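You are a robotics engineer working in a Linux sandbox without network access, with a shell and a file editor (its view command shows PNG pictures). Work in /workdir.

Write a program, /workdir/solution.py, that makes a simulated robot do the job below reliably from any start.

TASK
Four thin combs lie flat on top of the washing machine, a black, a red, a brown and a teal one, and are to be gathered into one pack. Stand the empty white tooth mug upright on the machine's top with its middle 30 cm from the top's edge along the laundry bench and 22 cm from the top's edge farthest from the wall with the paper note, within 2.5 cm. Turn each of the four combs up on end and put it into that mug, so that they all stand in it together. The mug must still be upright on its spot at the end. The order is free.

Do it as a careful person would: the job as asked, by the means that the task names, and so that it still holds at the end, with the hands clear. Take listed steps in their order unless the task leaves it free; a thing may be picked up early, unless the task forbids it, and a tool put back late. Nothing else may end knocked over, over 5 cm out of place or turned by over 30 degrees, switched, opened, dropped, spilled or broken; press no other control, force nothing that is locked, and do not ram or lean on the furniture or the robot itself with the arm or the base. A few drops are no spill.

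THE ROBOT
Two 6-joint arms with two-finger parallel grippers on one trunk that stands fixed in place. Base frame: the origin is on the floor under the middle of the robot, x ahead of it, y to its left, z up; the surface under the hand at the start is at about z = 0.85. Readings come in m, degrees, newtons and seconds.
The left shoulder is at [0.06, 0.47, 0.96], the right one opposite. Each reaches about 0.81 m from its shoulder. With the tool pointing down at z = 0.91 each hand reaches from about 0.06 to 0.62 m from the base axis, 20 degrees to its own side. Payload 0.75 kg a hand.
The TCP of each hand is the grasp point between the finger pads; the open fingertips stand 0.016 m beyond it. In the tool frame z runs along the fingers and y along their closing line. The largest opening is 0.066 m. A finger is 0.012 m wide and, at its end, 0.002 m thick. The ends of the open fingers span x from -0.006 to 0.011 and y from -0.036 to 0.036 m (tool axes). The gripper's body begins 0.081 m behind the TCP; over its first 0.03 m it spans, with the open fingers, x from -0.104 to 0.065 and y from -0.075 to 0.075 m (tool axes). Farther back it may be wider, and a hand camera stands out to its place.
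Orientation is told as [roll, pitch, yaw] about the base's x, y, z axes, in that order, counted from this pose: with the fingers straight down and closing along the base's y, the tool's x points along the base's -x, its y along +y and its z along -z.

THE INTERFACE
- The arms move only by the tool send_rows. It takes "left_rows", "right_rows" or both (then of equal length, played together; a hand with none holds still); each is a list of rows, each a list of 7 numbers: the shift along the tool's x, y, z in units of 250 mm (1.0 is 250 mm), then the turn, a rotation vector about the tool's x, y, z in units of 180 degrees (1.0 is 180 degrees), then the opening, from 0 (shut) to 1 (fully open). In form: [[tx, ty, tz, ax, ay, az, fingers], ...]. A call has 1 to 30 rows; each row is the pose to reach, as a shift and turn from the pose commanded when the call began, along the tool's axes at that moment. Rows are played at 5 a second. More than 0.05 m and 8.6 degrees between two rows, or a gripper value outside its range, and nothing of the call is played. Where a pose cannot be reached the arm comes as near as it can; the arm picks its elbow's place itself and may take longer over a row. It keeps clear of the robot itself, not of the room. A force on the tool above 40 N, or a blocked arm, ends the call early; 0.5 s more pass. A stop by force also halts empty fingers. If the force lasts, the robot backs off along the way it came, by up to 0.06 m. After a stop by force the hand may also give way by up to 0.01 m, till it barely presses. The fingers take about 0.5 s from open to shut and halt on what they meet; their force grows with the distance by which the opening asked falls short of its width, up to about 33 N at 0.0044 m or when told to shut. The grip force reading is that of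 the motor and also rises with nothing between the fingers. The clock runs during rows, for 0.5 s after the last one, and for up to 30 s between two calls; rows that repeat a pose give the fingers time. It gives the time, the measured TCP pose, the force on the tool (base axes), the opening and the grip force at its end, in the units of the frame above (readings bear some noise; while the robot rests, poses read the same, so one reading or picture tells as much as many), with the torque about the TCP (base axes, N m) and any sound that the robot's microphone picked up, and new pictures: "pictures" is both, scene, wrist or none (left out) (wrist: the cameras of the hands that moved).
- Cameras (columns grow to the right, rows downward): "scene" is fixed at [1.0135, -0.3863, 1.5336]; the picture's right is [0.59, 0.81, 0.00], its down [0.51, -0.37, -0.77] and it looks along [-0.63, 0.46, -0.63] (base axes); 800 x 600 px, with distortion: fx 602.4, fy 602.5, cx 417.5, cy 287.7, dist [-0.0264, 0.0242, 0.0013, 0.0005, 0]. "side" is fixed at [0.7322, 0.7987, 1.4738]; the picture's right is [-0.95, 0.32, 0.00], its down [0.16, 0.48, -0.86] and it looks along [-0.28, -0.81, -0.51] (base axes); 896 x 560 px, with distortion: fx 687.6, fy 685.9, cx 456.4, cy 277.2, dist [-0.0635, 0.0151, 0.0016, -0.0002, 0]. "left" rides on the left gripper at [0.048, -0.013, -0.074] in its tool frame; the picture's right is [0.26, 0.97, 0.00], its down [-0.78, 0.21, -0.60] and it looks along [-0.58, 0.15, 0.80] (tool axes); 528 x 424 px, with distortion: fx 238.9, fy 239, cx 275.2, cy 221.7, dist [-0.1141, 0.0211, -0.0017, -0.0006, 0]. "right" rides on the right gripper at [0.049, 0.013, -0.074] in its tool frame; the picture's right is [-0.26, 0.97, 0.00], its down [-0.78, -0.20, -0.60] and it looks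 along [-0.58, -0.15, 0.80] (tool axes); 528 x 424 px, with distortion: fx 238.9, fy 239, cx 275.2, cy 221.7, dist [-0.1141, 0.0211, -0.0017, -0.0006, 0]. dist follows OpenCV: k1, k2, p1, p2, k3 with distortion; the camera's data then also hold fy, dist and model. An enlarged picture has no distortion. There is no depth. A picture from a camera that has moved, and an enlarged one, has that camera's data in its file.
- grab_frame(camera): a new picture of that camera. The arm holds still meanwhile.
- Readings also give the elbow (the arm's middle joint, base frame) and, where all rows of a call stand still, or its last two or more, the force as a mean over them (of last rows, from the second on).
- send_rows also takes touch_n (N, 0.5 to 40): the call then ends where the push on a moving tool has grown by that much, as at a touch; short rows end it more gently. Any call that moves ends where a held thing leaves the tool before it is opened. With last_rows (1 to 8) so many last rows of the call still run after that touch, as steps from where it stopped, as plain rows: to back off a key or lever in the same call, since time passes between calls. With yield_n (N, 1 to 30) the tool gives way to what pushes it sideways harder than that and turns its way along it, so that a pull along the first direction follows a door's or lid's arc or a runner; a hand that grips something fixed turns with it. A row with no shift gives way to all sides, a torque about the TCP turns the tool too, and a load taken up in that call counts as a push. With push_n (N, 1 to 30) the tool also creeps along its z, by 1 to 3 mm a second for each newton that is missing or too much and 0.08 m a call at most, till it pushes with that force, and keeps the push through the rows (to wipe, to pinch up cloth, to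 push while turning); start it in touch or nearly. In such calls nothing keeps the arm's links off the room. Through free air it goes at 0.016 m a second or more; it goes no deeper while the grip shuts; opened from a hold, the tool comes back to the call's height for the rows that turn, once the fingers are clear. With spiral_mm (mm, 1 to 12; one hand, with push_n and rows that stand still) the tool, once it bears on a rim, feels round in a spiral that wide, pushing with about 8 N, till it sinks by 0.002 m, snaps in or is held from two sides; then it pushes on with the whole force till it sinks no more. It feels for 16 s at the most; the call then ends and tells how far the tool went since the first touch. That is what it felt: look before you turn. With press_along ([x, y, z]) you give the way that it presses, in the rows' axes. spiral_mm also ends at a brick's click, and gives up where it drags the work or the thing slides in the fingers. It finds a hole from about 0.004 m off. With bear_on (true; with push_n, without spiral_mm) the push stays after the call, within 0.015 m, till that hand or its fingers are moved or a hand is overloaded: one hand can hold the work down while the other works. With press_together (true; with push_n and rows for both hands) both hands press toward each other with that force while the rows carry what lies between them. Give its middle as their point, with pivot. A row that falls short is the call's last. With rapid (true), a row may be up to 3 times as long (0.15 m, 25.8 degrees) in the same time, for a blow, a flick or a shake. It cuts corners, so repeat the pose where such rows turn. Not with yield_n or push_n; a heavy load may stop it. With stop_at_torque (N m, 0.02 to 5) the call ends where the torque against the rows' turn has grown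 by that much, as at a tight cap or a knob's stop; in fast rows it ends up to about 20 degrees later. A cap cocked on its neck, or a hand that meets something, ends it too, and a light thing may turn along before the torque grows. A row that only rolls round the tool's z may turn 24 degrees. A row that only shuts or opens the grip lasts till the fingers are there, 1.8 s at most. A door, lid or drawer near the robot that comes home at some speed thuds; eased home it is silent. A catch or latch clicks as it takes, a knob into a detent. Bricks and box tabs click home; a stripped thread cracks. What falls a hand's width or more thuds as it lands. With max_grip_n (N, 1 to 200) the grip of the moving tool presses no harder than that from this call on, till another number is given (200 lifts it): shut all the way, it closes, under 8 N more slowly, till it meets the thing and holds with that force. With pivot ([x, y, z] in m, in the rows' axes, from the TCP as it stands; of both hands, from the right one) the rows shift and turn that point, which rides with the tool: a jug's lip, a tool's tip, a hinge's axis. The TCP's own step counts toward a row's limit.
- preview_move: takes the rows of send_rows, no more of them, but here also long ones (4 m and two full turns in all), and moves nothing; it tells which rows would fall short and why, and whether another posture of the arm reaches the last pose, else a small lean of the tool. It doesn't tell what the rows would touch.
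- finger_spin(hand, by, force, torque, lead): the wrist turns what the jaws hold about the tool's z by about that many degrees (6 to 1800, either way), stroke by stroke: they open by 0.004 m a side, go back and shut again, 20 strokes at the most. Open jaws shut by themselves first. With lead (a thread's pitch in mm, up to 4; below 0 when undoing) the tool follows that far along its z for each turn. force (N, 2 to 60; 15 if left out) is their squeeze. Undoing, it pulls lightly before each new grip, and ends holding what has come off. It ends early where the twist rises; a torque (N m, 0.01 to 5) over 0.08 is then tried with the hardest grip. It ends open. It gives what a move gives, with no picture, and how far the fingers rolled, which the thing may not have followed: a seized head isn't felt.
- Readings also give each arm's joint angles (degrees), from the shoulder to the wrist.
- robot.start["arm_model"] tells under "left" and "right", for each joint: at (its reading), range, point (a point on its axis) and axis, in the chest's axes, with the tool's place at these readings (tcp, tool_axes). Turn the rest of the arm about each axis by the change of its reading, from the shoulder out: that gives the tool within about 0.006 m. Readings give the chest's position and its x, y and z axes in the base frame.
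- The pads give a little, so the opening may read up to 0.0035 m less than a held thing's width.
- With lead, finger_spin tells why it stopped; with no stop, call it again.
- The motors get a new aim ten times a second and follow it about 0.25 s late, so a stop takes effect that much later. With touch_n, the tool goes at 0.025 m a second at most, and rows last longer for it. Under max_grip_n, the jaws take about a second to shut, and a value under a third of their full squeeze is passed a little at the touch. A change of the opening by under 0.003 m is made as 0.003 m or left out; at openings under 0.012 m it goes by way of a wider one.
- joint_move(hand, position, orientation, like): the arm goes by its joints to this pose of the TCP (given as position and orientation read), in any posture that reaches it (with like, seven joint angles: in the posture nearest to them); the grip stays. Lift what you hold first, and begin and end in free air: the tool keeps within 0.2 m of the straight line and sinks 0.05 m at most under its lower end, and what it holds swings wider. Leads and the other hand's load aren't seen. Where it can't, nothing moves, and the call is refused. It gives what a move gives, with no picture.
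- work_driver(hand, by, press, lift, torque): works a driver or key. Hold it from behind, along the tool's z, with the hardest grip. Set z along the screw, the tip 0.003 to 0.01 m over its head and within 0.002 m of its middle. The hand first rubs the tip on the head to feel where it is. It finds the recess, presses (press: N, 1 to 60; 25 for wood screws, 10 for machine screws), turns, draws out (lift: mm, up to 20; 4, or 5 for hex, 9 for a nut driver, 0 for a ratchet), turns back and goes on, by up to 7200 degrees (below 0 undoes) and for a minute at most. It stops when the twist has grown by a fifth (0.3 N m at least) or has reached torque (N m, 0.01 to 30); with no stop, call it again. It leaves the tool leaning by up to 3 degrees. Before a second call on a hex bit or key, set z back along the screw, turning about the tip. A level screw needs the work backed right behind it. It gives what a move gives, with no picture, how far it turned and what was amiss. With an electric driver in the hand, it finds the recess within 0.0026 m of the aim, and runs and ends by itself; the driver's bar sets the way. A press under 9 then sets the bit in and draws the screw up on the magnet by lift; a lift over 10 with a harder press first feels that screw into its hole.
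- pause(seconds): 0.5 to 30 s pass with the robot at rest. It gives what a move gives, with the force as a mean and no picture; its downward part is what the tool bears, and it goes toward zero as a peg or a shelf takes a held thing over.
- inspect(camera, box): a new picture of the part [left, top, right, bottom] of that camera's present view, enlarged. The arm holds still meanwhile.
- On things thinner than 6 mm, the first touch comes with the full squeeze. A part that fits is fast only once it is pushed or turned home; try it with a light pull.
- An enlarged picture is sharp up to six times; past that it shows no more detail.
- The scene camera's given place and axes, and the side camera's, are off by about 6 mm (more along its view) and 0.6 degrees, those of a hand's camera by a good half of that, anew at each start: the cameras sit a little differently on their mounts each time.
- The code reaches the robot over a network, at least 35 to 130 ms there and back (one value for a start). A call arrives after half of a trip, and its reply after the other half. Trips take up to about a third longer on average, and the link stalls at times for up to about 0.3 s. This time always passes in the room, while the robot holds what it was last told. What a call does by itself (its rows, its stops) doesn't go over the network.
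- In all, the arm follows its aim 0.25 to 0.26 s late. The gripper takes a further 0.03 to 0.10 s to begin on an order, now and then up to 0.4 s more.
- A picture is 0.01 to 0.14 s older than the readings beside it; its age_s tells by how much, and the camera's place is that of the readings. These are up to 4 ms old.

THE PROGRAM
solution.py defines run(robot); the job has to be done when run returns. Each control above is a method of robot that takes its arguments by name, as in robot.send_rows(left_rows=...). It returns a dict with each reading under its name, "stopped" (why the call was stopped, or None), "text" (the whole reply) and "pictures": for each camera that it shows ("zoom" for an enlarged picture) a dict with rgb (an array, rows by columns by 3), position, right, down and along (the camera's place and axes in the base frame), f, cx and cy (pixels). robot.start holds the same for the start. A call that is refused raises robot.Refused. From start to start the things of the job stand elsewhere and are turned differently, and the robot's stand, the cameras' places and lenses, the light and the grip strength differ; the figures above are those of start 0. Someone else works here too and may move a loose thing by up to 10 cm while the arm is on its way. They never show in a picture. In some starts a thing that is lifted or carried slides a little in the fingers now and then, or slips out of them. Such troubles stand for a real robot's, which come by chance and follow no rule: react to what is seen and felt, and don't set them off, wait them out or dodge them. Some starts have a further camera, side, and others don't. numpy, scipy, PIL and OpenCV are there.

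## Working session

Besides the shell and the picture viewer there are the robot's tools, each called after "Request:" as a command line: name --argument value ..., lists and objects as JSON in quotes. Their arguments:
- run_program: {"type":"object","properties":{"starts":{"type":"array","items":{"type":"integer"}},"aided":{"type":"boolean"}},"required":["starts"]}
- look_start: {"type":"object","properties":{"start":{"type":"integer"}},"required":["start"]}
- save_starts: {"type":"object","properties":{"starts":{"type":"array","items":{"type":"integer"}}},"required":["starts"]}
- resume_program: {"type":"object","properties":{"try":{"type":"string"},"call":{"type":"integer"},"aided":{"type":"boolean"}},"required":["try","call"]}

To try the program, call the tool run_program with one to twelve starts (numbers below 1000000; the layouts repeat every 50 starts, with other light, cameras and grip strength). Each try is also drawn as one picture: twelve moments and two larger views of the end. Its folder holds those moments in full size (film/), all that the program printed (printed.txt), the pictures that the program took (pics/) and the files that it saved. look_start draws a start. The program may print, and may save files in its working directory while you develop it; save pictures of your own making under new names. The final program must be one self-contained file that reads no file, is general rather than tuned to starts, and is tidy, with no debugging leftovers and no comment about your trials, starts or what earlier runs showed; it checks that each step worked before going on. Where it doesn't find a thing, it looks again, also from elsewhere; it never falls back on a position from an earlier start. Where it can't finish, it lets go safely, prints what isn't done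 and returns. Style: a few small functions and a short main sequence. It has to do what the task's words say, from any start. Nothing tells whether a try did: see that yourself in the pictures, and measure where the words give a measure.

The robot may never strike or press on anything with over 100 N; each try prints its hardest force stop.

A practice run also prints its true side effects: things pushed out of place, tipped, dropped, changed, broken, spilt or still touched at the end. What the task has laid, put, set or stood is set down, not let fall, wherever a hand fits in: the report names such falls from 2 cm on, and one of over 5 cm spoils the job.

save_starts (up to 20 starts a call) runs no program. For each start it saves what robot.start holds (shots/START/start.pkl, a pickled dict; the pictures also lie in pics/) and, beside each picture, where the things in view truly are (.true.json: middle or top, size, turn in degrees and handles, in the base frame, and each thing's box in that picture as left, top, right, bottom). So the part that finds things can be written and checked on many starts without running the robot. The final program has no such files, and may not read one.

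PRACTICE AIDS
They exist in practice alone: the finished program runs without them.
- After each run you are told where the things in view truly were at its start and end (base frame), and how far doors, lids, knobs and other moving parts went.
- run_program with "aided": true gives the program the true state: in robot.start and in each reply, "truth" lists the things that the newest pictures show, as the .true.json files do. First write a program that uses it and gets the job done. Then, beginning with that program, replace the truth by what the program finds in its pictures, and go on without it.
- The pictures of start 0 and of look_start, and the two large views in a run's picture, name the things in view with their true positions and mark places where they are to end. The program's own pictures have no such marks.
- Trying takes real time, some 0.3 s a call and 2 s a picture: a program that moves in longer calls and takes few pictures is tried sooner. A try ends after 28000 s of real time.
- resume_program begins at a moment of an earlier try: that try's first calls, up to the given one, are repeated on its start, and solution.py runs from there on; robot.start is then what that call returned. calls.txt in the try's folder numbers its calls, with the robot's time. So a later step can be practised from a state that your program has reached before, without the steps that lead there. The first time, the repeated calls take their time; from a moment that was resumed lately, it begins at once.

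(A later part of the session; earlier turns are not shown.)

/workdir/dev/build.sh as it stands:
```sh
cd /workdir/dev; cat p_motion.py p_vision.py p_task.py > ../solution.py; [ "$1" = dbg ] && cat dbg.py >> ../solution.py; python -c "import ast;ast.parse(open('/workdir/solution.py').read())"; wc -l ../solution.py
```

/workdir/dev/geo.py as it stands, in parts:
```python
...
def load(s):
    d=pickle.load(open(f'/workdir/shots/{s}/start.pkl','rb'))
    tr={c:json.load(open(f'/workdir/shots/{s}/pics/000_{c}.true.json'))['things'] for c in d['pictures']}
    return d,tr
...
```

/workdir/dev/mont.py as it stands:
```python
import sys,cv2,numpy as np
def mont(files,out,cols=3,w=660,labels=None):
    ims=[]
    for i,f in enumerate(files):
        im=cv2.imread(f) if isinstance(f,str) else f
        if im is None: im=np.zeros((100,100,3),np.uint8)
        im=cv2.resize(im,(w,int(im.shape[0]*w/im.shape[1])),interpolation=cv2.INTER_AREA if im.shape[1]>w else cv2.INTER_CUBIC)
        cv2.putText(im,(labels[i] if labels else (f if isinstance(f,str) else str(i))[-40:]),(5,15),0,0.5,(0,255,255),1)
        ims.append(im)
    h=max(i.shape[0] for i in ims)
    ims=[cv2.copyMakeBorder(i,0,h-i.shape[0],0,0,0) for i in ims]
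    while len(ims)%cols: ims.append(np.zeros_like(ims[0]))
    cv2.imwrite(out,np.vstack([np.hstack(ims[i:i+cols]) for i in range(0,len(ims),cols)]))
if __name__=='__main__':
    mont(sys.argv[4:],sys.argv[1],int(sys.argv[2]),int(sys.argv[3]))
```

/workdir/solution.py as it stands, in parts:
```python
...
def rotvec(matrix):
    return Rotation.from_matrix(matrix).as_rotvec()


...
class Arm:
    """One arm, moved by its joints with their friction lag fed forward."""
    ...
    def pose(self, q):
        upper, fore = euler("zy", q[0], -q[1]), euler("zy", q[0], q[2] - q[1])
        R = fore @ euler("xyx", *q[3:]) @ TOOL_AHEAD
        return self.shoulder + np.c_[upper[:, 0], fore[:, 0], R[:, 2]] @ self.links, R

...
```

View /workdir/runs/024_start1052/film.png

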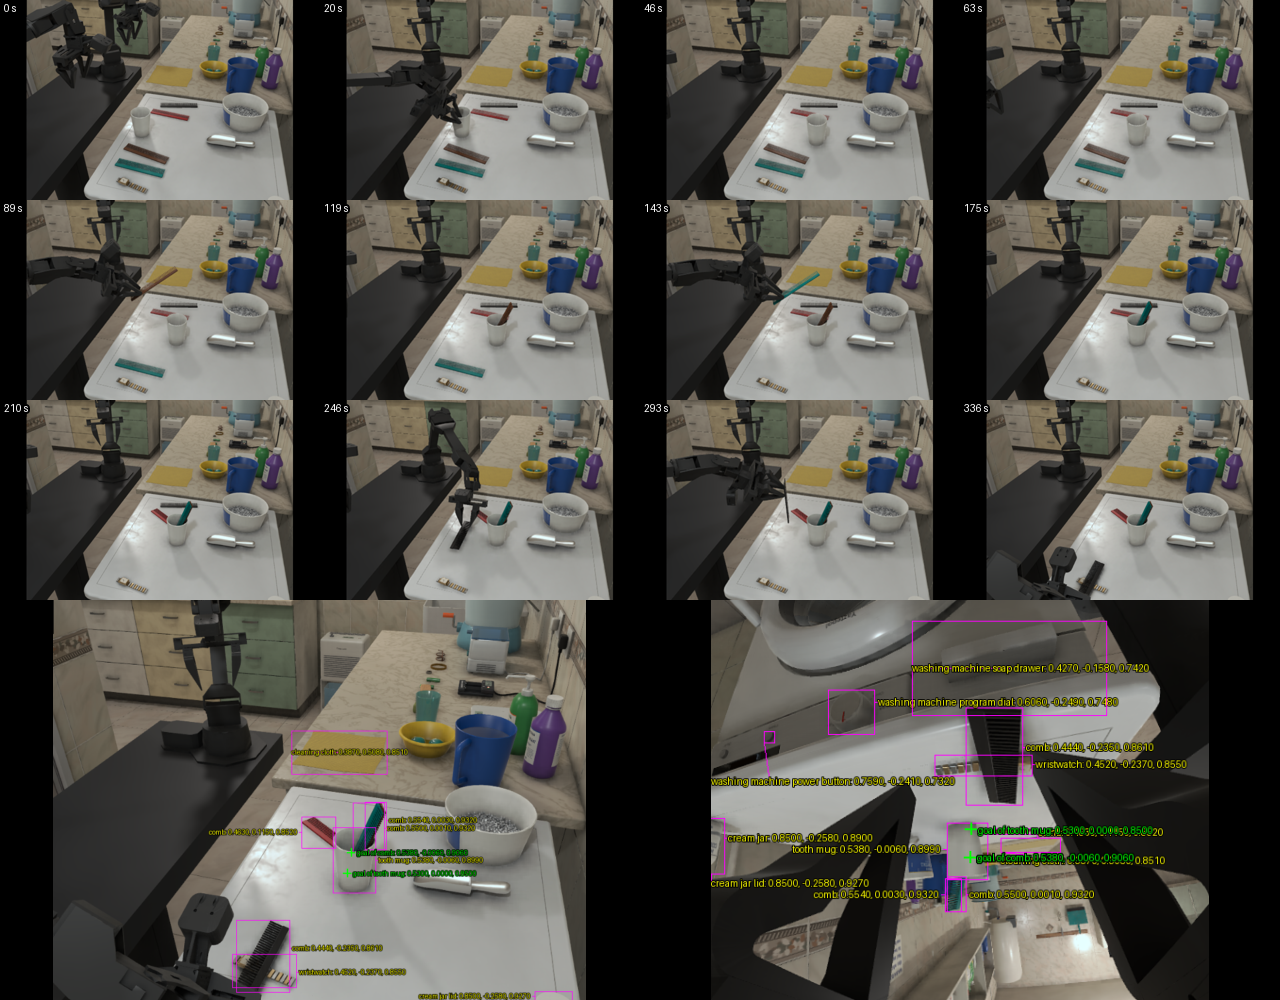

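```bash
cd /workdir; awk '/SURVEY t260/{f=1} f' runs/024_start1052/printed.txt | cut -c1-200 | grep -v '^ *$' | head -50; cat > /tmp/t.py <<'E'
import pickle,numpy as np
np.set_printoptions(precision=1,suppress=True,linewidth=200)
M=pickle.load(open('/workdir/runs/024_start1052/moves.pkl','rb'))
n=0
for e in M:
    if e['t']>291 and n<22:
        n+=1; print(e['tag'],e['hand'],'t%.0f'%e['t'],len(e['aims']),'q0',e['q0'],'c0-q0',e['c0']-e['q0'],'aim0-q0',e['aims'][0]-e['q0'],'last',e['aims'][-1])
print(M[-1]['lag'])
E
python /tmp/t.py
```

```text
SURVEY t260 spot [ 0.537 -0.015] mug [ 8. -5.] ['black 0.98 0.409,-0.023 90', 'red 0.96 0.468,0.103 144'] ['brown', 'teal'] pic 30
PINCH black right heading 90 tilt 30 merit 30 direct
  . swing<pinch<stand_comb r t266 [ 0.411 -0.116  1.076] e [1.7 9.9 6. ] [ 7.4 -3.9  4.8] F [-15.3, -10.0, -6.6] w 0.0517 sl 48
  . pinch<stand_comb r t268 [ 0.413 -0.12   0.924] e [  3.6   5.6 -22.3] [ 3.1 -0.5  1. ] F [3.7, 0.6, 6.7] w 0.0517 sl 46
  fit pinch<stand_comb share 1.00 shift [-3.9 13.1 -5.8] rot [ 0.7  1.  -1. ] pic 31
  . pinch<stand_comb r t270 [ 0.423 -0.068  0.9  ] e [18.1 17.8 -0.1] [ 5.  -3.2  1.3] F [-12.9, -12.2, 1.5] w 0.0517 sl 40
  fit pinch<stand_comb share 0.91 shift [-2.1 -0.9  0.9] rot [-0.  -0.2  0. ] pic 32
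  . pinch<stand_comb r t272 [ 0.407 -0.052  0.884] e [ 3.1 14.5 -3.9] [ 3.2 -0.1  3.1] F [-14.2, -11.8, -0.4] w 0.0517 sl 39
  . touch_down<pinch<stand_comb r t273 [ 0.406 -0.058  0.868] e [  2.    8.8 -12.3] [ 3.2 -1.1  1.5] F [15.2, 12.7, -5.3] w 0.0517 sl 38
  touch pinch<stand_comb at +1.7 side [2.8 9. ] z [1.7, 1.4, 1.1, 1.7, 1.7] Fz [-1.0, -0.4, -4.2]
  take 0.0328 33.2
  . pinch<stand_comb r t279 [ 0.407 -0.047  0.909] e [ 1.3 11.4  6.7] [ 3.2 -1.2  2.9] F [-1.9, -2.0, -8.8] w 0.0328 sl 42
  . turn_up<stand_comb r t282 [ 0.396 -0.048  1.065] e [-10.9  -1.6  -4.9] [ 1.5 -0.9  3.5] F [-16.1, -15.4, -9.8] w 0.0328 sl 35
  . swing<turn_up<stand_comb r t286 [ 0.434 -0.087  1.101] e [-1.5 -6.9 -9.6] [ 0.7 -2.3 -1.9] F [10.4, 14.9, 3.3] w 0.0328 sl 24
  . swing<turn_up<stand_comb r t294 [ 0.439 -0.088  1.099] e [  3.3  -8.4 -11.6] [-1.   0.1 -3. ] F [-8.3, -10.1, -3.0] w 0.0328 sl 24
  fit turn_up<stand_comb share 0.88 shift [ 4.8  2.3 10.1] rot [0.9 3.  0.5] pic 33
  . settle<stand_comb r t297 [ 0.505 -0.019  1.093] e [-5.2 -5.8 -8.4] [-0.6  0.4  0.2] F [-13.4, -17.5, -8.2] w 0.0328 sl 27
  . settle<stand_comb r t298 [ 0.507 -0.02   1.093] e [-4.  -5.9 -9.2] [-0.7  0.5  0.3] F [-14.1, -18.3, -8.1] w 0.0328 sl 27
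  . settle<stand_comb r t299 [ 0.506 -0.017  1.091] e [ -4.4  -3.6 -10.5] [-1.   0.9  0. ] F [-13.6, -18.3, -7.6] w 0.0328 sl 27
  rim sight_mug<stand_comb match 0.52 shift [ 0.5 -1.5  0. ] pic 34
  . stand_comb r t300 [ 0.513 -0.01   1.091] e [ 0.6  4.5 -0.2] [ 1.6 -1.7  1.8] F [-11.8, -13.3, -3.7] w 0.0328 sl 27
Looking again, as row 1 steps farther than a row can; nothing moved.
  . park<park r t301 [ 0.514 -0.01   1.092] e [0.6 0.3 1. ] [ 0.3 -0.2 -0. ] F [-7.8, -8.6, -1.3] w 0.0328 sl 26
  . park<park r t302 [ 0.5   -0.022  1.109] e [-6.3 -5.  17.5] [ 1.6 -1.1  0.4] F [15.7, 17.6, 2.8] w 0.0328 sl 27
  . park<park r t304 [ 0.506 -0.023  1.084] e [-0.7 -3.  -8.4] [-0.6  0.8 -0.1] F [-10.5, -12.0, -3.2] w 0.0328 sl 27
  . park<park r t305 [ 0.506 -0.033  1.111] e [  1.1 -13.2  17.8] [ 1.5 -1.8 -3. ] F [6.0, 6.3, -3.9] w 0.0328 sl 28
  . park<park r t307 [ 0.439 -0.093  1.087] e [  0.1  -5.2 -11.7] [ 1.1 -1.9 -2. ] F [10.4, 14.9, 1.5] w 0.0328 sl 26
Looking again, as row 1 steps farther than a row can; nothing moved.
  SOUND ['heard: thud']
  . swing<park<park r t315 [ 0.141 -0.256  1.095] e [-29.   -6.2 -25.4] [-0.8  3.5  2.4] F [4.4, 7.6, 5.9] w 0.0658 sl 35
SURVEY t315 spot [ 0.537 -0.015] mug [ 8. -5.] ['black 0.76 0.450,-0.253 87', 'red 0.96 0.468,0.103 144'] ['brown', 'teal'] pic 36
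PINCH black right heading 87 tilt 30 merit 30 direct
  . swing<pinch<stand_comb r t321 [ 0.457 -0.348  1.074] e [12.1  7.1  4.1] [ 7.8 -7.2  5.4] F [-16.1, 1.2, -8.1] w 0.0517 sl 37
Looking again, as row 5 steps farther than a row can; nothing moved.
  . swing<park<park r t325 [ 0.155 -0.262  1.095] e [-14.7 -12.1 -25.3] [-2.6  0.8  1.4] F [6.2, 8.4, 6.6] w 0.0658 sl 35
SURVEY t325 spot [ 0.537 -0.015] mug [ 8. -5.] ['black 0.76 0.450,-0.253 87', 'red 0.96 0.468,0.103 144'] ['brown', 'teal'] pic 38
PINCH black right heading 87 tilt 30 merit 20 direct
  . swing<pinch<stand_comb r t331 [ 0.459 -0.348  1.075] e [13.7  7.3  4.6] [ 7.7 -7.3  5.2] F [-16.1, 0.9, -7.9] w 0.0517 sl 37
  . pinch<stand_comb r t334 [ 0.453 -0.353  0.927] e [  8.1   2.3 -19.6] [ 5.4 -1.1  1.3] F [3.1, -1.0, 6.6] w 0.0517 sl 46
  fit pinch<stand_comb share 1.00 shift [-5.6 20.   2.7] rot [16.6 -1.2 -1.6] pic 39
Looking again, as the black comb is not where it was seen.
Looking again, as row 1 steps farther than a row can; nothing moved.
Looking again, as row 1 steps farther than a row can; nothing moved.
Looking again, as row 1 steps farther than a row can; nothing moved.
Looking again, as row 1 steps farther than a row can; nothing moved.
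Looking again, as row 1 steps farther than a row can; nothing moved.
Looking again, as row 1 steps farther than a row can; nothing moved.
Looking again, as row 1 steps farther than a row can; nothing moved.
Looking again, as row 1 steps farther than a row can; nothing moved.
Looking again, as row 1 steps farther than a row can; nothing moved.
move<swing<turn_up right t293 30 q0 [ 54.7  75.   86.8 -54.8  30.8  64.1] c0-q0 [ -1.   -0.7  -6.2  11.3   3.3 -12.6] aim0-q0 [-0.8 -3.4 -6.2  4.7  6.3 -5.9] last [  53.2   70.9   76.8  -40.4   38.3 -115.2]
move<swing<turn_up right t294 3 q0 [  54.3   73.9   84.3  -49.7   33.7 -104.1] c0-q0 [ -1.   -3.   -7.4   9.3   4.6 -11. ] aim0-q0 [ -1.   -3.   -7.6   9.6   4.6 -17. ] last [  53.2   70.8   76.4  -39.4   38.4 -133.1]
move<settle<stand_comb right t297 8 q0 [  54.2   73.8   83.9  -48.6   33.9 -122. ] c0-q0 [ -1.   -3.   -7.5   9.2   4.5 -11.1] aim0-q0 [-0.8 -3.3 -6.4  4.9  6.1 -6.1] last [  49.8   50.4   46.2  -23.    45.3 -151.3]
move<settle<stand_comb right t298 2 q0 [  50.7   55.    56.2  -28.8   37.9 -144.5] c0-q0 [ -0.8  -4.6 -10.    5.8   7.4  -6.9] aim0-q0 [-0.8 -3.3 -6.6  5.2  6.3 -6.3] last [  49.8   50.2   46.   -22.8   45.5 -151.5]
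move<settle<stand_comb right t299 2 q0 [  50.5   54.8   56.   -28.4   37.9 -144.9] c0-q0 [ -0.7  -4.7 -10.    5.5   7.6  -6.6] aim0-q0 [-0.5 -3.5 -6.8  5.3  6.5 -6.3] last [  50.2   50.    45.8  -22.8   45.7 -151.6]
move<stand_comb right t300 2 q0 [  50.8   54.2   55.   -28.4   38.9 -144.8] c0-q0 [-0.6 -4.2 -9.2  5.6  6.8 -6.8] aim0-q0 [-0.8 -3.7 -7.   5.3  2.2 -6.3] last [  49.5   49.4   46.5  -22.6   40.7 -151.5]
move<stand_comb right t300 6 q0 [  50.1   53.5   55.6  -28.2   34.  -145.1] c0-q0 [-0.6 -4.2 -9.   5.6  6.7 -6.4] aim0-q0 [-0.8 -3.8 -2.2  5.3  6.5 -1.5] last [  49.    45.9   48.1  -22.1   42.7 -145.8]
move<park<park right t301 2 q0 [  50.1   53.5   55.6  -28.2   34.  -145.1] c0-q0 [-0.6 -4.2 -9.   5.6  6.7 -6.4] aim0-q0 [-0.6 -4.2 -9.   5.6  6.7 -6.4] last [  49.5   49.4   46.5  -22.6   40.7 -151.5]
move<park<park right t302 2 q0 [  50.1   53.5   55.5  -28.4   33.8 -144.8] c0-q0 [-0.6 -4.2 -9.   5.8  6.9 -6.7] aim0-q0 [-0.5  0.4 -7.2  5.3  6.5 -6.3] last [  50.3   54.5   47.8  -23.1   45.5 -151.2]
move<park<park right t304 3 q0 [  50.8   56.9   56.9  -28.4   37.8 -144.6] c0-q0 [-0.5 -2.4 -9.1  5.3  7.7 -6.6] aim0-q0 [-0.8 -3.8 -7.4  5.3  6.7 -6.3] last [  49.7   51.    48.7  -23.1   44.6 -151.2]
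move<park<park right t305 2 q0 [  50.4   54.9   57.2  -28.2   37.7 -144.8] c0-q0 [-0.7 -3.9 -8.6  5.1  6.9 -6.4] aim0-q0 [-0.5  0.1 -7.6  1.   6.7 -1.5] last [  50.2   55.1   48.6  -27.8   44.7 -145.9]
move<park<park right t307 7 q0 [  50.7   57.4   57.8  -33.5   38.2 -138.9] c0-q0 [-0.5 -2.3 -9.2  5.7  6.5 -7. ] aim0-q0 [-0.5  0.1 -2.2  1.1  2.2 -1.5] last [  53.7   73.4   81.7  -47.5   36.1 -123.4]
move<park<park right t307 30 q0 [  54.7   73.9   87.7  -58.2   32.6 -110.8] c0-q0 [ -1.   -0.5  -6.   10.8   3.5 -12.6] aim0-q0 [-1.  -0.4 -7.8  5.2  2.4 -1.7] last [ 53.7  74.5  79.1 -49.9  33.5  46. ]
move<swing<park right t314 30 q0 [  54.7   73.9   87.7  -58.2   32.6 -110.8] c0-q0 [ -1.   -0.5  -6.   10.8   3.5 -12.6] aim0-q0 [-0.6 -0.4 -2.4  5.2  6.7 -1.7] last [ 63.1 105.1  93.6   0.6  90.5  -4.8]
move<swing<park right t315 2 q0 [ 66.9 109.  102.3  -2.3  82.6  -1.3] c0-q0 [-3.8 -3.8 -8.7  2.9  7.9 -3.6] aim0-q0 [-3.5 -2.8 -8.4  4.8  9.6  0.2] last [ 63.7 107.3  94.2   4.3  94.    2.6]
move<swing<pinch right t321 16 q0 [ 68.1 111.5 102.9   1.3  85.8   6.1] c0-q0 [-4.4 -4.2 -8.7  3.   8.2 -3.5] aim0-q0 [-0.8 -4.5 -7.8  5.3  2.4 -6.3] last [  1.4  70.6  69.3  35.6  87.8 -92.9]
move<pinch<stand_comb right t321 10 q0 [ -0.2  74.4  78.9  38.5  82.1 -98.9] c0-q0 [ 1.6 -3.7 -9.6 -2.9  5.7  5.9] aim0-q0 [-0.8 -4.1 -2.6  2.   2.4 -6.1] last [   1.4   65.3   91.6   34.9   68.5 -100.6]
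move<swing<park right t325 16 q0 [ -0.2  74.4  78.9  38.5  82.1 -98.9] c0-q0 [ 1.6 -3.7 -9.6 -2.9  5.7  5.9] aim0-q0 [-0.8 -0.9 -2.6  2.   6.9 -1.9] last [ 63.5 107.1  94.    0.4  94.2   2.4]
move<swing<pinch right t331 16 q0 [ 66.9 111.2 102.6  -1.8  86.3   5.4] c0-q0 [-3.4 -4.1 -8.6  2.2  7.9 -3. ] aim0-q0 [-0.6 -4.4 -8.   5.1  2.4 -6.1] last [  1.6  70.7  69.1  35.4  87.8 -92.7]
move<pinch<stand_comb right t334 10 q0 [ -0.1  74.2  78.5  38.4  82.  -98.6] c0-q0 [ 1.7 -3.5 -9.4 -3.   5.8  5.9] aim0-q0 [-1.  -3.9 -2.8  2.1  2.6 -5.9] last [   1.2   65.4   91.4   35.    68.7 -100.8]
move<park<park right t334 4 q0 [   0.2   65.6   95.3   39.9   64.4 -107.4] c0-q0 [ 1.  -0.2 -3.8 -4.9  4.2  6.7] aim0-q0 [ 1.  -1.1 -8.2  1.9  7.1 -1.9] last [   1.2   67.1   84.4   40.3   75.7 -105.7]
move<park<park right t334 4 q0 [   0.2   65.6   95.3   39.9   64.4 -107.4] c0-q0 [ 1.  -0.2 -3.8 -4.9  4.2  6.7] aim0-q0 [ 1.  -1.1 -8.2  1.9  7.1 -1.9] last [   1.2   67.1   84.4   40.3   75.7 -105.7]
[[-0.4 -4.4 -8.2  1.5  2.8 -5.9]
 [-0.8 -3.  -3.   4.9  7.1 -1.9]]
```

```bash
cd /workdir; head -60 runs/024_start1052/printed.txt | cut -c1-170; cat > /tmp/t.py <<'E'
import pickle,numpy as np
np.set_printoptions(precision=1,suppress=True,linewidth=200)
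M=pickle.load(open('/workdir/runs/024_start1052/moves.pkl','rb'))
for e in [e for e in M if e['hand']=='right' and e['t']<270 and 'touch_down' not in e['tag'][:10]][::3]:
    print(e['tag'][:18],'t%.0f'%e['t'],len(e['aims']),'aim-got',e['aims'][-1]-e['q'],'lag',e['lag'][0],e['lag'][1])
E
python /tmp/t.py; head -8 runs/024_start1052/calls.txt | cut -c1-300
```

```text
  . swing<park<park l t3 [0.171 0.249 1.119] e [ 0.8 -1.1 -0.5] [ 0.4 -0.3  0.2] F [4.5, -7.9, 8.5] w 0.066 sl 35
  . swing<park<park r t6 [ 0.17 -0.25  1.12] e [ 0.4  0.3 -0.3] [-0.  -0.1 -0.1] F [3.3, 9.3, 10.8] w 0.066 sl 35
SURVEY t6 spot [ 0.537 -0.015] mug [-133.    7.] ['teal 0.97 0.458,-0.177 177', 'black 0.89 0.503,0.209 15', 'red 0.93 0.481,0.130 174', 'brown 0.96 0.457,-0.112 168'] []
  . swing<move_mug r t14 [ 0.345 -0.058  1.07 ] e [ 1.   0.4 -0.1] [ 0.1 -0.2 -0.3] F [-5.8, -15.0, -6.0] w 0.0341 sl 49
  fingers look<move_mug share 0.86 [ 3.   1.1 -7.5]
  rim sight_mug<move_mug match 0.83 shift [-2. 14.  0.] pic 2
  . settle<move_mug r t17 [ 0.403 -0.027  0.993] e [-0.2  0.9  0.9] [-0.1 -0.1  0.1] F [-10.5, -17.6, -2.7] w 0.0341 sl 48
  fingers look<move_mug share 0.79 [ 2.7  0.9 -6.8]
  rim sight_mug<move_mug match 0.57 shift [-5. -1.  0.] pic 3
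  . move_mug r t20 [ 0.398 -0.028  0.947] e [-0.1  0.9  1.4] [ 0.2 -0.2 -0.1] F [2.8, 3.3, 7.5] w 0.0341 sl 43
  take 0.0055 32.7
  . move_mug r t23 [ 0.397 -0.025  0.967] e [-0.3  0.9  0. ] [-0.2 -0.   0.2] F [0.9, -0.4, -8.5] w 0.0051 sl 46
  . move_mug r t25 [ 0.529 -0.035  0.964] e [-1.3 -1.5 -2.5] [-0.4  0.2 -0. ] F [-19.8, -22.2, -6.9] w 0.0018 sl 24
  . touch_down<move_mug r t26 [ 0.531 -0.034  0.959] e [ 1.5 -0.1  6.9] [ 0.6 -0.5 -0.1] F [4.2, 5.0, 11.3] w 0.0018 sl 27
  touch move_mug at +7.3 side [ 9. -2.] z [11.9, 11.6, 10.8, 9.9, 9.4, 8.2, 7.7, 7.3, 7.3] Fz [18.4, 17.0, 9.9]
  . move_mug r t37 [ 0.536 -0.038  0.975] e [ -2.6  -2.7 -25. ] [ 0.8 -1.  -0.6] F [-4.5, -4.0, -8.7] w 0.0339 sl 15
  . park<park r t38 [ 0.534 -0.043  1.   ] e [-2.5 -4.4 -5.7] [ 2.4 -2.1 -0.5] F [-16.9, -19.6, -6.9] w 0.0339 sl 19
  . park<park r t40 [ 0.531 -0.049  1.048] e [ -2.5  -6.  -22.5] [ 0.9 -1.  -0.6] F [-5.4, -6.5, -9.1] w 0.0339 sl 10
  . swing<park<park r t46 [ 0.156 -0.254  1.092] e [-14.3  -4.1 -28.2] [ 2.  -2.1 -0.3] F [4.6, 8.7, 6.6] w 0.066 sl 35
SURVEY t46 spot [ 0.537 -0.015] mug [ 6. -3.] ['black 0.89 0.503,0.209 15', 'brown 0.95 0.458,-0.113 171', 'red 0.91 0.478,0.136 174', 'teal 0.97 0.458,-0.179 177'] [] pi
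  . swing<look_into_mug r t56 [ 0.506 -0.041  1.109] e [-6.8 -6.  -2.2] [ 2.3 -2.7 -0.5] F [-12.4, -14.2, -5.5] w 0.066 sl 27
  fingers look<look_into_mug share 0.98 [ 3.5  1.1 -6.7]
  rim sight_mug<note_foremost<look_into_mug match 0.77 shift [-10.5  20.    0. ] pic 6
  . swing<park<park r t64 [ 0.158 -0.255  1.091] e [-12.5  -4.7 -28.5] [ 2.3 -2.1 -0.4] F [5.8, 7.8, 6.4] w 0.066 sl 35
PINCH brown right heading 351 tilt 30 merit 30 direct
  . swing<pinch<stand_comb r t68 [ 0.35  -0.103  1.056] e [ -6.1  -5.8 -14.3] [ 1.6 -2.1 -0.6] F [-7.7, -17.0, -8.2] w 0.0519 sl 39
  . pinch<stand_comb r t71 [ 0.358 -0.096  0.93 ] e [  2.4   1.  -16.6] [ 1.8 -1.9 -0.7] F [0.5, 3.8, 6.6] w 0.0519 sl 56
  fit pinch<stand_comb share 1.00 shift [-4.4 14.7  0.6] rot [ 1.5 -0.8 -3.3] pic 7
  . pinch<stand_comb r t72 [ 0.378 -0.086  0.89 ] e [  2.8  -1.3 -11.9] [ 1.  -1.8 -1.4] F [-8.9, -14.3, 2.6] w 0.0519 sl 51
  fit pinch<stand_comb share 1.00 shift [0.6 1.9 1.5] rot [-1.9 -0.1  0.1] pic 8
  . pinch<stand_comb r t74 [ 0.399 -0.084  0.882] e [ 3.3  1.9 -8.3] [ 2.2 -1.9 -1.3] F [-9.8, -16.9, 0.2] w 0.0519 sl 51
  . touch_down<pinch<stand_comb r t75 [ 0.401 -0.082  0.876] e [ 5.2  4.3 -6. ] [ 2.7 -2.  -1.3] F [-6.6, -11.5, 0.5] w 0.0519 sl 50
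  touch pinch<stand_comb at +1.7 side [5.9 5.7] z [8.0, 6.6, 5.4, 3.6, 1.8, 1.8, 1.8, 1.7] Fz [8.7, 11.6, 6.5]
  take 0.0328 33.4
  . pinch<stand_comb r t84 [ 0.404 -0.079  0.898] e [ 1.3  1.9 -6.6] [ 2.3 -1.4 -1.2] F [-1.9, -3.1, -9.6] w 0.0328 sl 54
  . turn_up<stand_comb r t86 [ 0.398 -0.083  1.045] e [ -5.4  -4.4 -24.6] [ 0.7  0.1 -0.7] F [0.3, -2.3, -9.5] w 0.0328 sl 33
  . swing<turn_up<stand_comb r t89 [ 0.428 -0.087  1.104] e [-5.5 -9.2 -6.4] [ 1.5 -2.6 -0.9] F [8.9, 15.7, 3.0] w 0.0328 sl 24
  . swing<turn_up<stand_comb r t97 [ 0.43  -0.089  1.106] e [ -2.9 -11.2  -4.4] [ 1.9 -1.8 -2. ] F [-8.9, -12.9, -6.0] w 0.0328 sl 24
  fit turn_up<stand_comb share 0.90 shift [2.7 2.3 6.9] rot [-1.2  1.7 -0.8] pic 9
  . settle<stand_comb r t100 [ 0.51  -0.021  1.105] e [ -3.7 -12.6   0.1] [ 1.6 -1.5 -1.3] F [-13.4, -16.8, -7.2] w 0.0328 sl 31
  . settle<stand_comb r t101 [ 0.508 -0.018  1.101] e [-5.8 -9.5 -3.2] [ 1.6 -1.4 -1.1] F [-11.4, -16.9, -7.6] w 0.0328 sl 31
  . settle<stand_comb r t102 [ 0.511 -0.02   1.101] e [ -3.3 -12.   -3.1] [ 1.5 -1.1 -1.2] F [-13.7, -18.2, -6.7] w 0.0328 sl 31
  rim sight_mug<stand_comb match 0.72 shift [ 1. -1.  0.] pic 10
  . stand_comb r t103 [ 0.514 -0.018  1.089] e [ -2.5 -10.3  -4.8] [ 1.2 -0.8 -1. ] F [-14.3, -17.8, -6.1] w 0.0328 sl 31
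  . stand_comb r t105 [ 0.523 -0.014  1.042] e [-0.  -9.  -5.1] [ 1.1 -0.7 -1.3] F [-14.6, -16.5, -4.5] w 0.0328 sl 30
  . stand_comb r t107 [ 0.533 -0.008  0.994] e [ 3.5 -7.  -4.9] [ 0.9 -0.6 -1.5] F [-13.9, -17.1, -2.6] w 0.0328 sl 28
  . stand_comb r t111 [ 0.488 -0.046  1.025] e [ -1.1 -14.9  -9.1] [ 0.2 -0.9 -2.7] F [13.5, 15.6, -0.8] w 0.0458 sl 28
  rim sight_mug<note_foremost<stand_comb match 0.76 shift [ 2. -5.  0.] pic 12
  . park<park r t113 [ 0.482 -0.056  1.076] e [-6.4 -9.2  5.7] [ 1.8 -1.  -1.4] F [-0.3, -1.7, -9.6] w 0.0458 sl 33
  . swing<park<park r t119 [ 0.146 -0.256  1.091] e [-24.1  -6.  -28.7] [0.5 1.5 1.1] F [4.4, 9.6, 6.3] w 0.0658 sl 35
SURVEY t119 spot [ 0.537 -0.015] mug [ 7. -5.] ['red 0.91 0.478,0.136 174', 'black 0.84 0.500,0.216 12', 'teal 0.97 0.458,-0.179 177'] ['brown'] pic 14
PINCH teal right heading 357 tilt 30 merit 30 direct
  . swing<pinch<stand_comb r t125 [ 0.355 -0.169  1.061] e [-0.5  4.7 -8.6] [ 3.4 -2.3 -0.2] F [-9.6, -11.7, -4.7] w 0.0517 sl 49
  . pinch<stand_comb r t128 [ 0.357 -0.173  0.921] e [  1.9   0.4 -25.6] [ 1.  -0.8 -0.8] F [1.4, 3.8, 7.2] w 0.0517 sl 41
  fit pinch<stand_comb share 1.00 shift [-2.3 13.5 -0. ] rot [ 1.1 -0.8 -1.3] pic 15
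  . pinch<stand_comb r t129 [ 0.39  -0.149  0.893] e [12.9 12.9 -8.5] [ 2.9 -2.4 -1.2] F [-9.7, -10.8, 2.0] w 0.0517 sl 38
  fit pinch<stand_comb share 0.99 shift [-1.1  1.8  1.3] rot [0.5 0.2 0.1] pic 16
  . pinch<stand_comb r t131 [ 0.403 -0.157  0.896] e [7.4 4.7 5.6] [ 2.3 -1.9 -1.9] F [-7.5, -10.1, -1.7] w 0.0517 sl 35
  . touch_down<pinch<stand_comb r t132 [ 0.401 -0.155  0.87 ] e [  4.8   6.8 -12.1] [ 1.5 -1.1  0.5] F [3.1, 7.3, 14.7] w 0.0517 sl 34
  touch pinch<stand_comb at +1.8 side [4.7 7.2] z [1.9, 1.8, 1.8, 1.8, 1.8] Fz [23.8, 27.0, 24.3]
move<swing<park t6 12 aim-got [ 0.1  0.4  0.4 -0.  -0.3 -0.4] lag [-0.1 -1.6 -0.6 -0.1 -0.3 -0.2] [ 0.1 -0.7  0.4  0.1  0.2  0.2]
move<move_mug t20 6 aim-got [-0.  -0.6  0.5 -0.  -0.3 -0.2] lag [-0.1 -1.5 -0.5 -0.  -0.4 -0.3] [ 0.1 -0.7  0.4  0.1  0.2  0.2]
move<move_mug t25 10 aim-got [-0.2 -0.6 -1.1  0.1  0.3 -0.4] lag [-0.1 -1.5 -0.4  0.  -0.4 -0.3] [ 0.1 -0.7  0.4  0.2  0.2  0.1]
move<move_mug t37 5 aim-got [ -0.3  -2.8 -10.1   2.2   7.9  -4.5] lag [-0.2 -1.6 -0.6  0.  -0.4 -0.3] [ 0.1 -0.7  0.5  0.2  0.2  0.1]
move<swing<park t46 27 aim-got [-4.7 -4.1 -8.3  3.3  7.6 -5. ] lag [-0.2 -2.  -1.2  0.  -0.4 -0.9] [ 0.1 -0.7  0.5  0.8  0.8  0.1]
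move<swing<park t63 30 aim-got [-3.5 -4.  -8.5  3.2  8.  -4.2] lag [-0.3 -2.2 -1.4  0.2 -0.2 -1.1] [-0.1 -0.9  0.3  1.   1.  -0.1]
move<pinch<stand_c t71 9 aim-got [-0.7 -0.9 -3.   3.1  4.4 -5.5] lag [-0.5 -2.4 -1.6  0.4 -0.2 -1.1] [-0.3 -1.1  0.1  1.2  1.4 -0.5]
move<touch_down<pi t75 2 aim-got [-0.5 -0.5 -2.9  3.6  4.7 -5.9] lag [-0.6 -1.9 -2.   0.6  0.  -1.3] [-0.3 -1.1 -0.1  1.6  1.6 -0.9]
move<turn_up<stand t86 7 aim-got [-0.9 -2.8 -9.9  1.8  6.9 -5.6] lag [-0.6 -1.9 -2.4  0.6  0.  -1.7] [-0.3 -1.1 -0.1  2.   2.  -0.9]
move<swing<turn_up t97 3 aim-got [ -1.   -3.2  -7.4  11.    4.1 -12.9] lag [-0.7 -2.1 -2.6  0.8  0.2 -2.1] [-0.3 -1.3 -0.3  2.   2.2 -0.9]
move<settle<stand_ t102 2 aim-got [-0.5 -4.7 -9.7  7.1  6.6 -8.8] lag [-0.8 -2.7 -3.2  0.8  0.2 -2.7] [-0.3 -1.3 -0.3  2.6  2.8 -0.9]
move<stand_comb t107 6 aim-got [-0.3 -2.8 -6.2  6.2  5.4 -7.5] lag [-0.8 -3.3 -3.8  0.8  0.2 -3.3] [-0.3 -1.3 -0.3  3.2  3.4 -0.9]
move<park<park t113 5 aim-got [-0.6 -1.7 -7.9  6.6  5.3 -8.6] lag [-0.8 -3.5 -4.   1.   0.2 -3.5] [-0.3 -1.5 -0.5  3.4  3.8 -1.1]
move<pinch<stand_c t128 9 aim-got [-0.9 -0.7 -3.5  4.1  5.2 -6.9] lag [-0.9 -3.7 -4.4  1.2  0.4 -3.7] [-0.5 -1.9 -0.7  3.4  4.2 -1.5]
move<touch_down<pi t132 3 aim-got [-0.5 -0.6 -1.2  6.4  4.2 -7.4] lag [-0.8 -3.3 -4.2  1.6  0.8 -3.9] [-0.5 -1.9 -0.9  3.6  4.4 -1.9]
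move<turn_up<stand t140 7 aim-got [-1.  -2.8 -9.   1.9  6.9 -4.9] lag [-0.8 -3.1 -4.2  1.6  0.8 -4.3] [-0.5 -1.7 -1.   4.   4.6 -1.9]
move<swing<turn_up t151 3 aim-got [ -0.9  -2.5  -7.4  10.1   4.3 -12.7] lag [-0.8 -3.1 -4.4  1.8  1.  -4.7] [-0.5 -1.9 -1.2  3.8  4.8 -1.9]
move<settle<stand_ t156 2 aim-got [-0.5 -4.5 -9.2  6.5  6.  -8.4] lag [-0.8 -3.5 -5.   1.8  1.  -5.3] [-0.5 -1.9 -1.2  4.4  5.1 -1.9]
move<stand_comb t162 7 aim-got [-0.3 -3.1 -6.6  5.6  5.8 -7.1] lag [-0.8 -4.1 -5.6  1.8  1.2 -5.9] [-0.5 -1.9 -1.2  5.   5.3 -1.9]
move<park<park t168 5 aim-got [-0.7 -2.3 -9.3  6.3  6.6 -8.1] lag [-0.8 -4.1 -5.8  2.   1.2 -6.1] [-0.5 -2.1 -1.4  5.2  5.4 -2.1]
move<swing<pinch t266 13 aim-got [ 0.3 -4.9 -9.7 -1.7  6.8  4.4] lag [-1.  -4.3 -6.2  2.2  1.2 -6.1] [-0.7 -2.5 -1.6  5.2  6.  -2.3]
1 3.0 s send_rows
2 6.1 s send_rows
3 6.2 s grab_frame
4 6.4 s grab_frame
5 14.3 s send_rows
6 14.5 s grab_frame
7 17.2 s send_rows
8 17.3 s grab_frame
```

```bash
cd /workdir; cat > /tmp/t.py <<'E'
import pickle,numpy as np
np.set_printoptions(precision=1,suppress=True,linewidth=200)
M=pickle.load(open('/workdir/runs/024_start1052/moves.pkl','rb'))
for e in [e for e in M if e['hand']=='right' and 20<e['t']<39]:
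    print(e['tag'][:22],'t%.1f'%e['t'],len(e['aims']),'aim-got',e['aims'][-1]-e['q'],'p',e['p']*1000,'w0',e['w'],'F',e['F'],e['ang'])
E
python /tmp/t.py; sed -n 9,28p runs/024_start1052/calls.txt | tr '\n' ';'; ls runs/024_start1052 runs/024_start1052/film
```

```text
take<move_mug t21.0 3 aim-got [-0.2 -0.6  0.3 -0.1 -0.  -0.5] p [396.9 -26.4 946.7] w0 0.0341 F 7.0 [61.3, 26.1, 0.0, 82.1, -32.6, 50.3, -117.0]
move<move_mug t22.6 4 aim-got [ 0.   1.9 -0.2 -0.1  0.1 -0.1] p [396.6 -25.5 966.7] w0 0.0055 F -8.5 [61.5, 25.3, 0.0, 79.4, -31.0, 53.9, -120.1]
move<move_mug t25.3 10 aim-got [-0.2 -0.6 -1.1  0.1  0.3 -0.4] p [528.6 -34.9 964.2] w0 0.0051 F -6.9 [48.6, 41.2, 0.0, 52.2, -21.9, 58.7, -139.7]
move<touch_down<move_m t26.3 2 aim-got [-0.  -0.9  0.6 -0.3 -0.3  0.2] p [531.4 -33.5 958.6] w0 0.0018 F 11.3 [48.4, 41.3, 0.0, 53.6, -22.3, 56.2, -138.8]
touch_down<move_mug t27.2 1 aim-got [-0.  -1.   0.8 -0.2 -0.4  0.2] p [532.1 -33.6 958.3] w0 0.0018 F 11.8 [48.4, 41.3, 0.0, 53.7, -22.4, 55.9, -138.6]
touch_down<move_mug t28.0 1 aim-got [ 0.1 -1.1  0.9 -0.1 -0.3  0.1] p [533.7 -34.2 957.5] w0 0.0018 F 11.1 [48.3, 41.3, 0.0, 54.0, -22.7, 55.4, -138.3]
touch_down<move_mug t28.9 1 aim-got [ 0.2 -1.1  1.1 -0.1 -0.2  0.3] p [534.9 -34.1 956.6] w0 0.0018 F 14.1 [48.2, 41.3, 0.0, 54.2, -22.9, 54.9, -138.1]
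touch_down<move_mug t29.7 1 aim-got [ 0.3 -1.2  1.2 -0.  -0.2  0.2] p [535.8 -34.5 956.1] w0 0.002 F 16.4 [48.1, 41.3, 0.0, 54.3, -23.1, 54.6, -137.9]
touch_down<move_mug t30.6 1 aim-got [ 0.4 -1.4  1.1  0.2  0.  -0.1] p [537.5 -35.8 954.9] w0 0.002 F 16.1 [48.0, 41.3, 0.0, 54.7, -23.3, 54.0, -137.5]
touch_down<move_mug t31.4 1 aim-got [ 0.4 -1.5  1.2  0.3 -0.  -0.1] p [538.  -35.7 954.4] w0 0.002 F 18.4 [47.9, 41.3, 0.0, 54.9, -23.5, 53.6, -137.2]
touch_down<move_mug t32.3 1 aim-got [ 0.5 -1.5  1.4  0.2  0.  -0. ] p [538.8 -35.4 954. ] w0 0.002 F 17.0 [47.9, 41.3, 0.0, 55.0, -23.6, 53.3, -137.1]
touch_down<move_mug t33.1 1 aim-got [ 0.5 -1.4  1.1  0.3  0.4 -0.3] p [538.9 -35.4 954. ] w0 0.002 F 9.9 [47.9, 41.3, 0.0, 55.0, -23.6, 53.3, -137.1]
release<move_mug t35.0 3 aim-got [ 0.5 -1.4  1.1  0.4  0.4 -0.6] p [538.8 -35.5 954.3] w0 0.002 F -3.0 [47.9, 41.3, 0.0, 55.0, -23.7, 53.4, -136.8]
move<move_mug t36.7 5 aim-got [ -0.3  -2.8 -10.1   2.2   7.9  -4.5] p [536.2 -38.2 975.3] w0 0.0339 F -8.7 [47.9, 40.7, 0.0, 51.7, -22.1, 58.0, -139.6]
move<park<park t38.2 4 aim-got [ -0.3  -4.6 -10.    2.3   8.1  -4.7] p [533.7 -42.6 999.6] w0 0.0339 F -6.9 [47.9, 36.9, 0.0, 54.9, -23.1, 55.9, -137.9]
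9 19.5 s send_rows;10 21.0 s send_rows;11 22.6 s send_rows;12 25.3 s send_rows;13 26.3 s send_rows;14 27.2 s send_rows;15 28.0 s send_rows;16 28.9 s send_rows;17 29.7 s send_rows;18 30.6 s send_rows;19 31.4 s send_rows;20 32.3 s send_rows;21 33.1 s send_rows;22 35.0 s send_rows;23 36.7 s send_rows;24 38.2 s send_rows;25 40.0 s send_rows;26 46.2 s send_rows;27 46.3 s grab_frame;28 46.5 s grab_frame;runs/024_start1052:
calls.txt
film
film.png
log.pkl
moves.pkl
pics
printed.txt
solution.py

runs/024_start1052/film:
00_0s.png
01_20s.png
02_46s.png
03_63s.png
04_89s.png
05_119s.png
06_143s.png
07_175s.png
08_210s.png
09_246s.png
10_293s.png
11_336s.png
```

```bash
cd /workdir/dev; cat > /tmp/mk.py <<'E'
import sys; sys.path.insert(0,'/workdir/dev')
from lib import *
class Rb: pass
r=Rb(); r.start=geo.load(2)[0]; a=Arm(r,'right')
M=[e for e in pickle.load(open('/workdir/runs/024_start1052/moves.pkl','rb')) if e['hand']=='right']
calls=[]
for e in M:
    if 36<e['t']<41:
        p0,R0=a.pose(e['c0']); calls.append([[*map(float,R0.T@(p-p0)/0.25),*map(float,rotvec(R0.T@R)/np.pi),0.034/0.066] for p,R in map(a.pose,e['aims'])]); print(e['aims'].round(1))
open('/workdir/solution.py','w').write(f'''
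def run(robot):
    print(robot.start["text"][-700:])
    for rows in {calls!r}:
        print("PREVIEW", robot.preview_move(right_rows=rows)["text"])
        r = robot.send_rows(right_rows=rows, pictures="none"); print("STOPPED", r["stopped"], list(r)); print(r["text"].split("right_position")[1])
    print(" " * 10)
''')
E
python /tmp/mk.py
```

```text
[[  47.8   37.    43.1  -23.6   53.6 -137.1]
 [  47.7   36.9   40.5  -22.5   56.4 -138.9]
 [  47.7   36.6   37.5  -21.6   59.4 -140.6]
 [  47.6   36.1   34.2  -20.7   62.5 -142.4]
 [  47.6   35.3   30.3  -19.9   65.9 -144.1]]
[[  47.6   40.3   39.6  -22.    58.5 -140.1]
 [  47.6   40.3   37.9  -21.5   60.2 -140.9]
 [  47.6   37.5   35.9  -21.1   62.  -141.7]
 [  47.6   37.3   33.7  -20.8   63.9 -142.5]]
[[  47.6   44.1   42.8  -22.7   56.5 -138.5]
 [  47.6   41.3   40.1  -22.    58.9 -139.8]
 [  47.6   41.1   37.1  -21.4   61.5 -141. ]
 [  47.6   40.7   33.7  -20.8   64.3 -142.2]
 [  47.6   40.    29.8  -20.3   67.4 -143.5]
 [  47.6   38.9   25.   -19.8   70.8 -144.9]]
```

Request:
resume_program --try "024_start1052" --call 22

```text
start 1052: the program ran to its end; ended at 41 s after 6 calls; force stops 0; side effects: none; picture: runs/025_start1052/film.png
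truly, at the start (base frame, m): tooth mug middle [0.398, 0.005, 0.899], turned -35.0 degrees; washing machine top top [0.65, 0.11, 0.85], turned -90.0 degrees; comb middle [0.451, -0.164, 0.852], turned 177.0 degrees; comb middle [0.449, -0.097, 0.852], turned 169.0 degrees; comb middle [0.472, 0.148, 0.852], turned 175.0 degrees; comb middle [0.494, 0.228, 0.852], turned -167.0 degrees; wristwatch middle [0.452, -0.237, 0.855], turned 170.0 degrees
truly, at the end (base frame, m): tooth mug middle [0.536, -0.005, 0.899], turned -20.0 degrees; washing machine top top [0.65, 0.11, 0.85], turned -90.0 degrees; comb middle [0.451, -0.164, 0.852], turned 177.0 degrees; comb middle [0.449, -0.097, 0.852], turned 169.0 degrees; comb middle [0.472, 0.148, 0.852], turned 175.0 degrees; comb middle [0.494, 0.228, 0.852], turned -167.0 degrees; soda scoop middle [0.73, 0.025, 0.867], turned 0.0 degrees; wristwatch middle [0.452, -0.237, 0.855], turned 170.0 degrees; soda crystal tub middle [0.77, 0.18, 0.893], turned -90.0 degrees; cream jar lid middle [0.85, -0.258, 0.927], turned -90.0 degrees; cream jar middle [0.85, -0.258, 0.89], turned -90.0 degrees; cleaning cloth middle [0.387, 0.508, 0.851], its own corners [[0.271, 0.617, 0.851], [0.277, 0.399, 0.851], [0.497, 0.404, 0.851], [0.491, 0.622, 0.851]], 100% lying open
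_finger_force', 'right_joint angles', 'right_elbow', "right joints allow a turn about the tool's z of", 'chest position', 'chest axes', 'pictures']
: [0.5361, -0.0377, 0.9733]
right_orientation: [-0.6, 35.9, -165.7]
right_ft_force: [-3.0, -3.4, -9.7]
right_ft_torque: [0.21, -0.25, 0.08]
right_gripper_width: 0.0339
right_finger_force: 0.0
right_joint angles: [47.8, 40.8, 0.0, 51.7, -21.8, 57.9, -140.0]
right_elbow: [0.2221, -0.291, 1.148]
right joints allow a turn about the tool's z of: [310.0, -30.0]
chest position: [-0.0, -0.0001, 0.9599]
chest axes: [[1.0, 0.0, 0.0], [0.0, 1.0, 0.0], [0.0, 0.0, 1.0]]
PREVIEW every row is in reach
STOPPED None ['stopped', 'text', 'time_s', 'left_position', 'left_orientation', 'left_ft_force', 'left_ft_torque', 'left_gripper_width', 'left_finger_force', 'left_joint angles', 'left_elbow', 'right_position', 'right_orientation', 'right_ft_force', 'right_ft_torque', 'right_gripper_width', 'right_finger_force', 'right_joint angles', 'right_elbow', "right joints allow a turn about the tool's z of", 'chest position', 'chest axes', 'pictures']
: [0.5348, -0.0429, 1.0023]
right_orientation: [-3.0, 38.7, -168.3]
right_ft_force: [-18.8, -20.0, -7.2]
right_ft_torque: [0.26, -0.28, 0.14]
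right_gripper_width: 0.0339
right_finger_force: 0.0
right_joint angles: [47.8, 37.0, 0.0, 54.1, -23.0, 56.5, -137.8]
right_elbow: [0.213, -0.301, 1.1641]
right joints allow a turn about the tool's z of: [310.0, -30.0]
chest position: [-0.0, -0.0001, 0.9599]
chest axes: [[1.0, 0.0, 0.0], [0.0, 1.0, 0.0], [0.0, 0.0, 1.0]]
PREVIEW every row is in reach
STOPPED None ['stopped', 'text', 'time_s', 'left_position', 'left_orientation', 'left_ft_force', 'left_ft_torque', 'left_gripper_width', 'left_finger_force', 'left_joint angles', 'left_elbow', 'right_position', 'right_orientation', 'right_ft_force', 'right_ft_torque', 'right_gripper_width', 'right_finger_force', 'right_joint angles', 'right_elbow', "right joints allow a turn about the tool's z of", 'chest position', 'chest axes', 'pictures']
: [0.5311, -0.0482, 1.0462]
right_orientation: [-4.0, 39.9, -169.2]
right_ft_force: [-5.2, -6.3, -9.6]
right_ft_torque: [0.2, -0.33, 0.12]
right_gripper_width: 0.0339
right_finger_force: 0.0
right_joint angles: [47.8, 34.6, 0.0, 50.5, -22.2, 60.9, -139.6]
right_elbow: [0.2069, -0.3069, 1.1728]
right joints allow a turn about the tool's z of: [310.0, -30.0]
chest position: [-0.0, -0.0001, 0.9599]
chest axes: [[1.0, 0.0, 0.0], [0.0, 1.0, 0.0], [0.0, 0.0, 1.0]]
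```

```bash
cd /workdir; sh dev/build.sh dbg; head -32 runs/025_start1052/printed.txt | cut -c1-420; cat > /tmp/t.py <<'E'
import sys; sys.path.insert(0,'/workdir/dev')
from lib import *
class Rb: pass
r=Rb(); r.start=geo.load(2)[0]; a=Arm(r,'right')
M=[e for e in pickle.load(open('/workdir/runs/024_start1052/moves.pkl','rb')) if e['hand']=='right']
for e in M:
    if 32<e['t']<41:
        print(e['tag'][:15],'c0',e['c0'].round(1),'q0',e['q0'].round(1),'cmd p',a.pose(e['c0'])[0],'last aim',a.pose(e['aims'][-1])[0],'got',e['p'])
E
python /tmp/t.py
```

```text
956 ../solution.py
lbow: [0.018, 0.5601, 1.2488]
right_position: [0.5388, -0.0354, 0.9547]
right_orientation: [-1.6, 37.2, -166.8]
right_ft_force: [-7.8, -9.7, -3.2]
right_mean force: [-7.71, -9.68, -2.57]
right_ft_torque: [0.34, -0.13, 0.08]
right_gripper_width: 0.0339
right_finger_force: 0.0
right_joint angles: [47.9, 41.3, 0.0, 55.0, -23.7, 53.4, -136.8]
right_elbow: [0.2231, -0.2901, 1.1462]
right hand out of reach, approached as far as the arm can: row 1 (row 1: the arm can't take that pose from this posture; short by 0.0 m and 4.0 degrees)
right joints allow a turn about the tool's z of: [310.0, -30.0]
chest position: [-0.0, -0.0001, 0.9599]
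chest axes: [[1.0, 0.0, 0.0], [0.0, 1.0, 0.0], [0.0, 0.0, 1.0]]
PREVIEW every row is in reach
STOPPED None ['stopped', 'text', 'time_s', 'left_position', 'left_orientation', 'left_ft_force', 'left_ft_torque', 'left_gripper_width', 'left_finger_force', 'left_joint angles', 'left_elbow', 'right_position', 'right_orientation', 'right_ft_force', 'right_ft_torque', 'right_gripper_width', 'right_finger_force', 'right_joint angles', 'right_elbow', "right joints allow a turn about the tool's z of", 'chest position', 
: [0.5361, -0.0377, 0.9733]
right_orientation: [-0.6, 35.9, -165.7]
right_ft_force: [-3.0, -3.4, -9.7]
right_ft_torque: [0.21, -0.25, 0.08]
right_gripper_width: 0.0339
right_finger_force: 0.0
right_joint angles: [47.8, 40.8, 0.0, 51.7, -21.8, 57.9, -140.0]
right_elbow: [0.2221, -0.291, 1.148]
right joints allow a turn about the tool's z of: [310.0, -30.0]
chest position: [-0.0, -0.0001, 0.9599]
chest axes: [[1.0, 0.0, 0.0], [0.0, 1.0, 0.0], [0.0, 0.0, 1.0]]
PREVIEW every row is in reach
STOPPED None ['stopped', 'text', 'time_s', 'left_position', 'left_orientation', 'left_ft_force', 'left_ft_torque', 'left_gripper_width', 'left_finger_force', 'left_joint angles', 'left_elbow', 'right_position', 'right_orientation', 'right_ft_force', 'right_ft_torque', 'right_gripper_width', 'right_finger_force', 'right_joint angles', 'right_elbow', "right joints allow a turn about the tool's z of", 'chest position', 
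: [0.5348, -0.0429, 1.0023]
right_orientation: [-3.0, 38.7, -168.3]
right_ft_force: [-18.8, -20.0, -7.2]
touch_down<move c0 [  48.4   36.    44.8  -23.2   53.7 -137.3] q0 [  48.    37.5   43.6  -23.5   53.7 -137.2] cmd p [ 0.531 -0.035  0.93 ] last aim [ 0.531 -0.035  0.927] got [ 0.539 -0.035  0.954]
touch_down<move c0 [  48.4   35.9   45.1  -23.4   53.4 -137.1] q0 [  47.9   37.5   43.7  -23.6   53.3 -137.1] cmd p [ 0.531 -0.035  0.927] last aim [ 0.531 -0.035  0.93 ] got [ 0.539 -0.035  0.954]
release<move_mu c0 [  48.4   36.    44.8  -23.2   53.8 -137.4] q0 [  47.9   37.4   43.7  -23.5   53.4 -137.1] cmd p [ 0.531 -0.035  0.93 ] last aim [ 0.531 -0.035  0.93 ] got [ 0.539 -0.035  0.954]
move<move_mug c0 [  48.4   36.    44.8  -23.2   53.8 -137.4] q0 [  47.9   37.5   43.7  -23.6   53.4 -136.8] cmd p [ 0.531 -0.035  0.93 ] last aim [ 0.541 -0.036  0.999] got [ 0.536 -0.038  0.975]
move<park<park c0 [  47.6   35.3   30.3  -19.9   65.9 -144.1] q0 [  47.9   38.1   40.4  -22.1   58.1 -139.6] cmd p [ 0.541 -0.036  0.999] last aim [ 0.539 -0.04   1.002] got [ 0.534 -0.043  1.   ]
move<park<park c0 [  47.6   37.3   33.7  -20.8   63.9 -142.5] q0 [  47.9   42.    43.7  -23.1   55.8 -137.8] cmd p [ 0.539 -0.04   1.002] last aim [ 0.536 -0.044  1.068] got [ 0.531 -0.049  1.048]
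```

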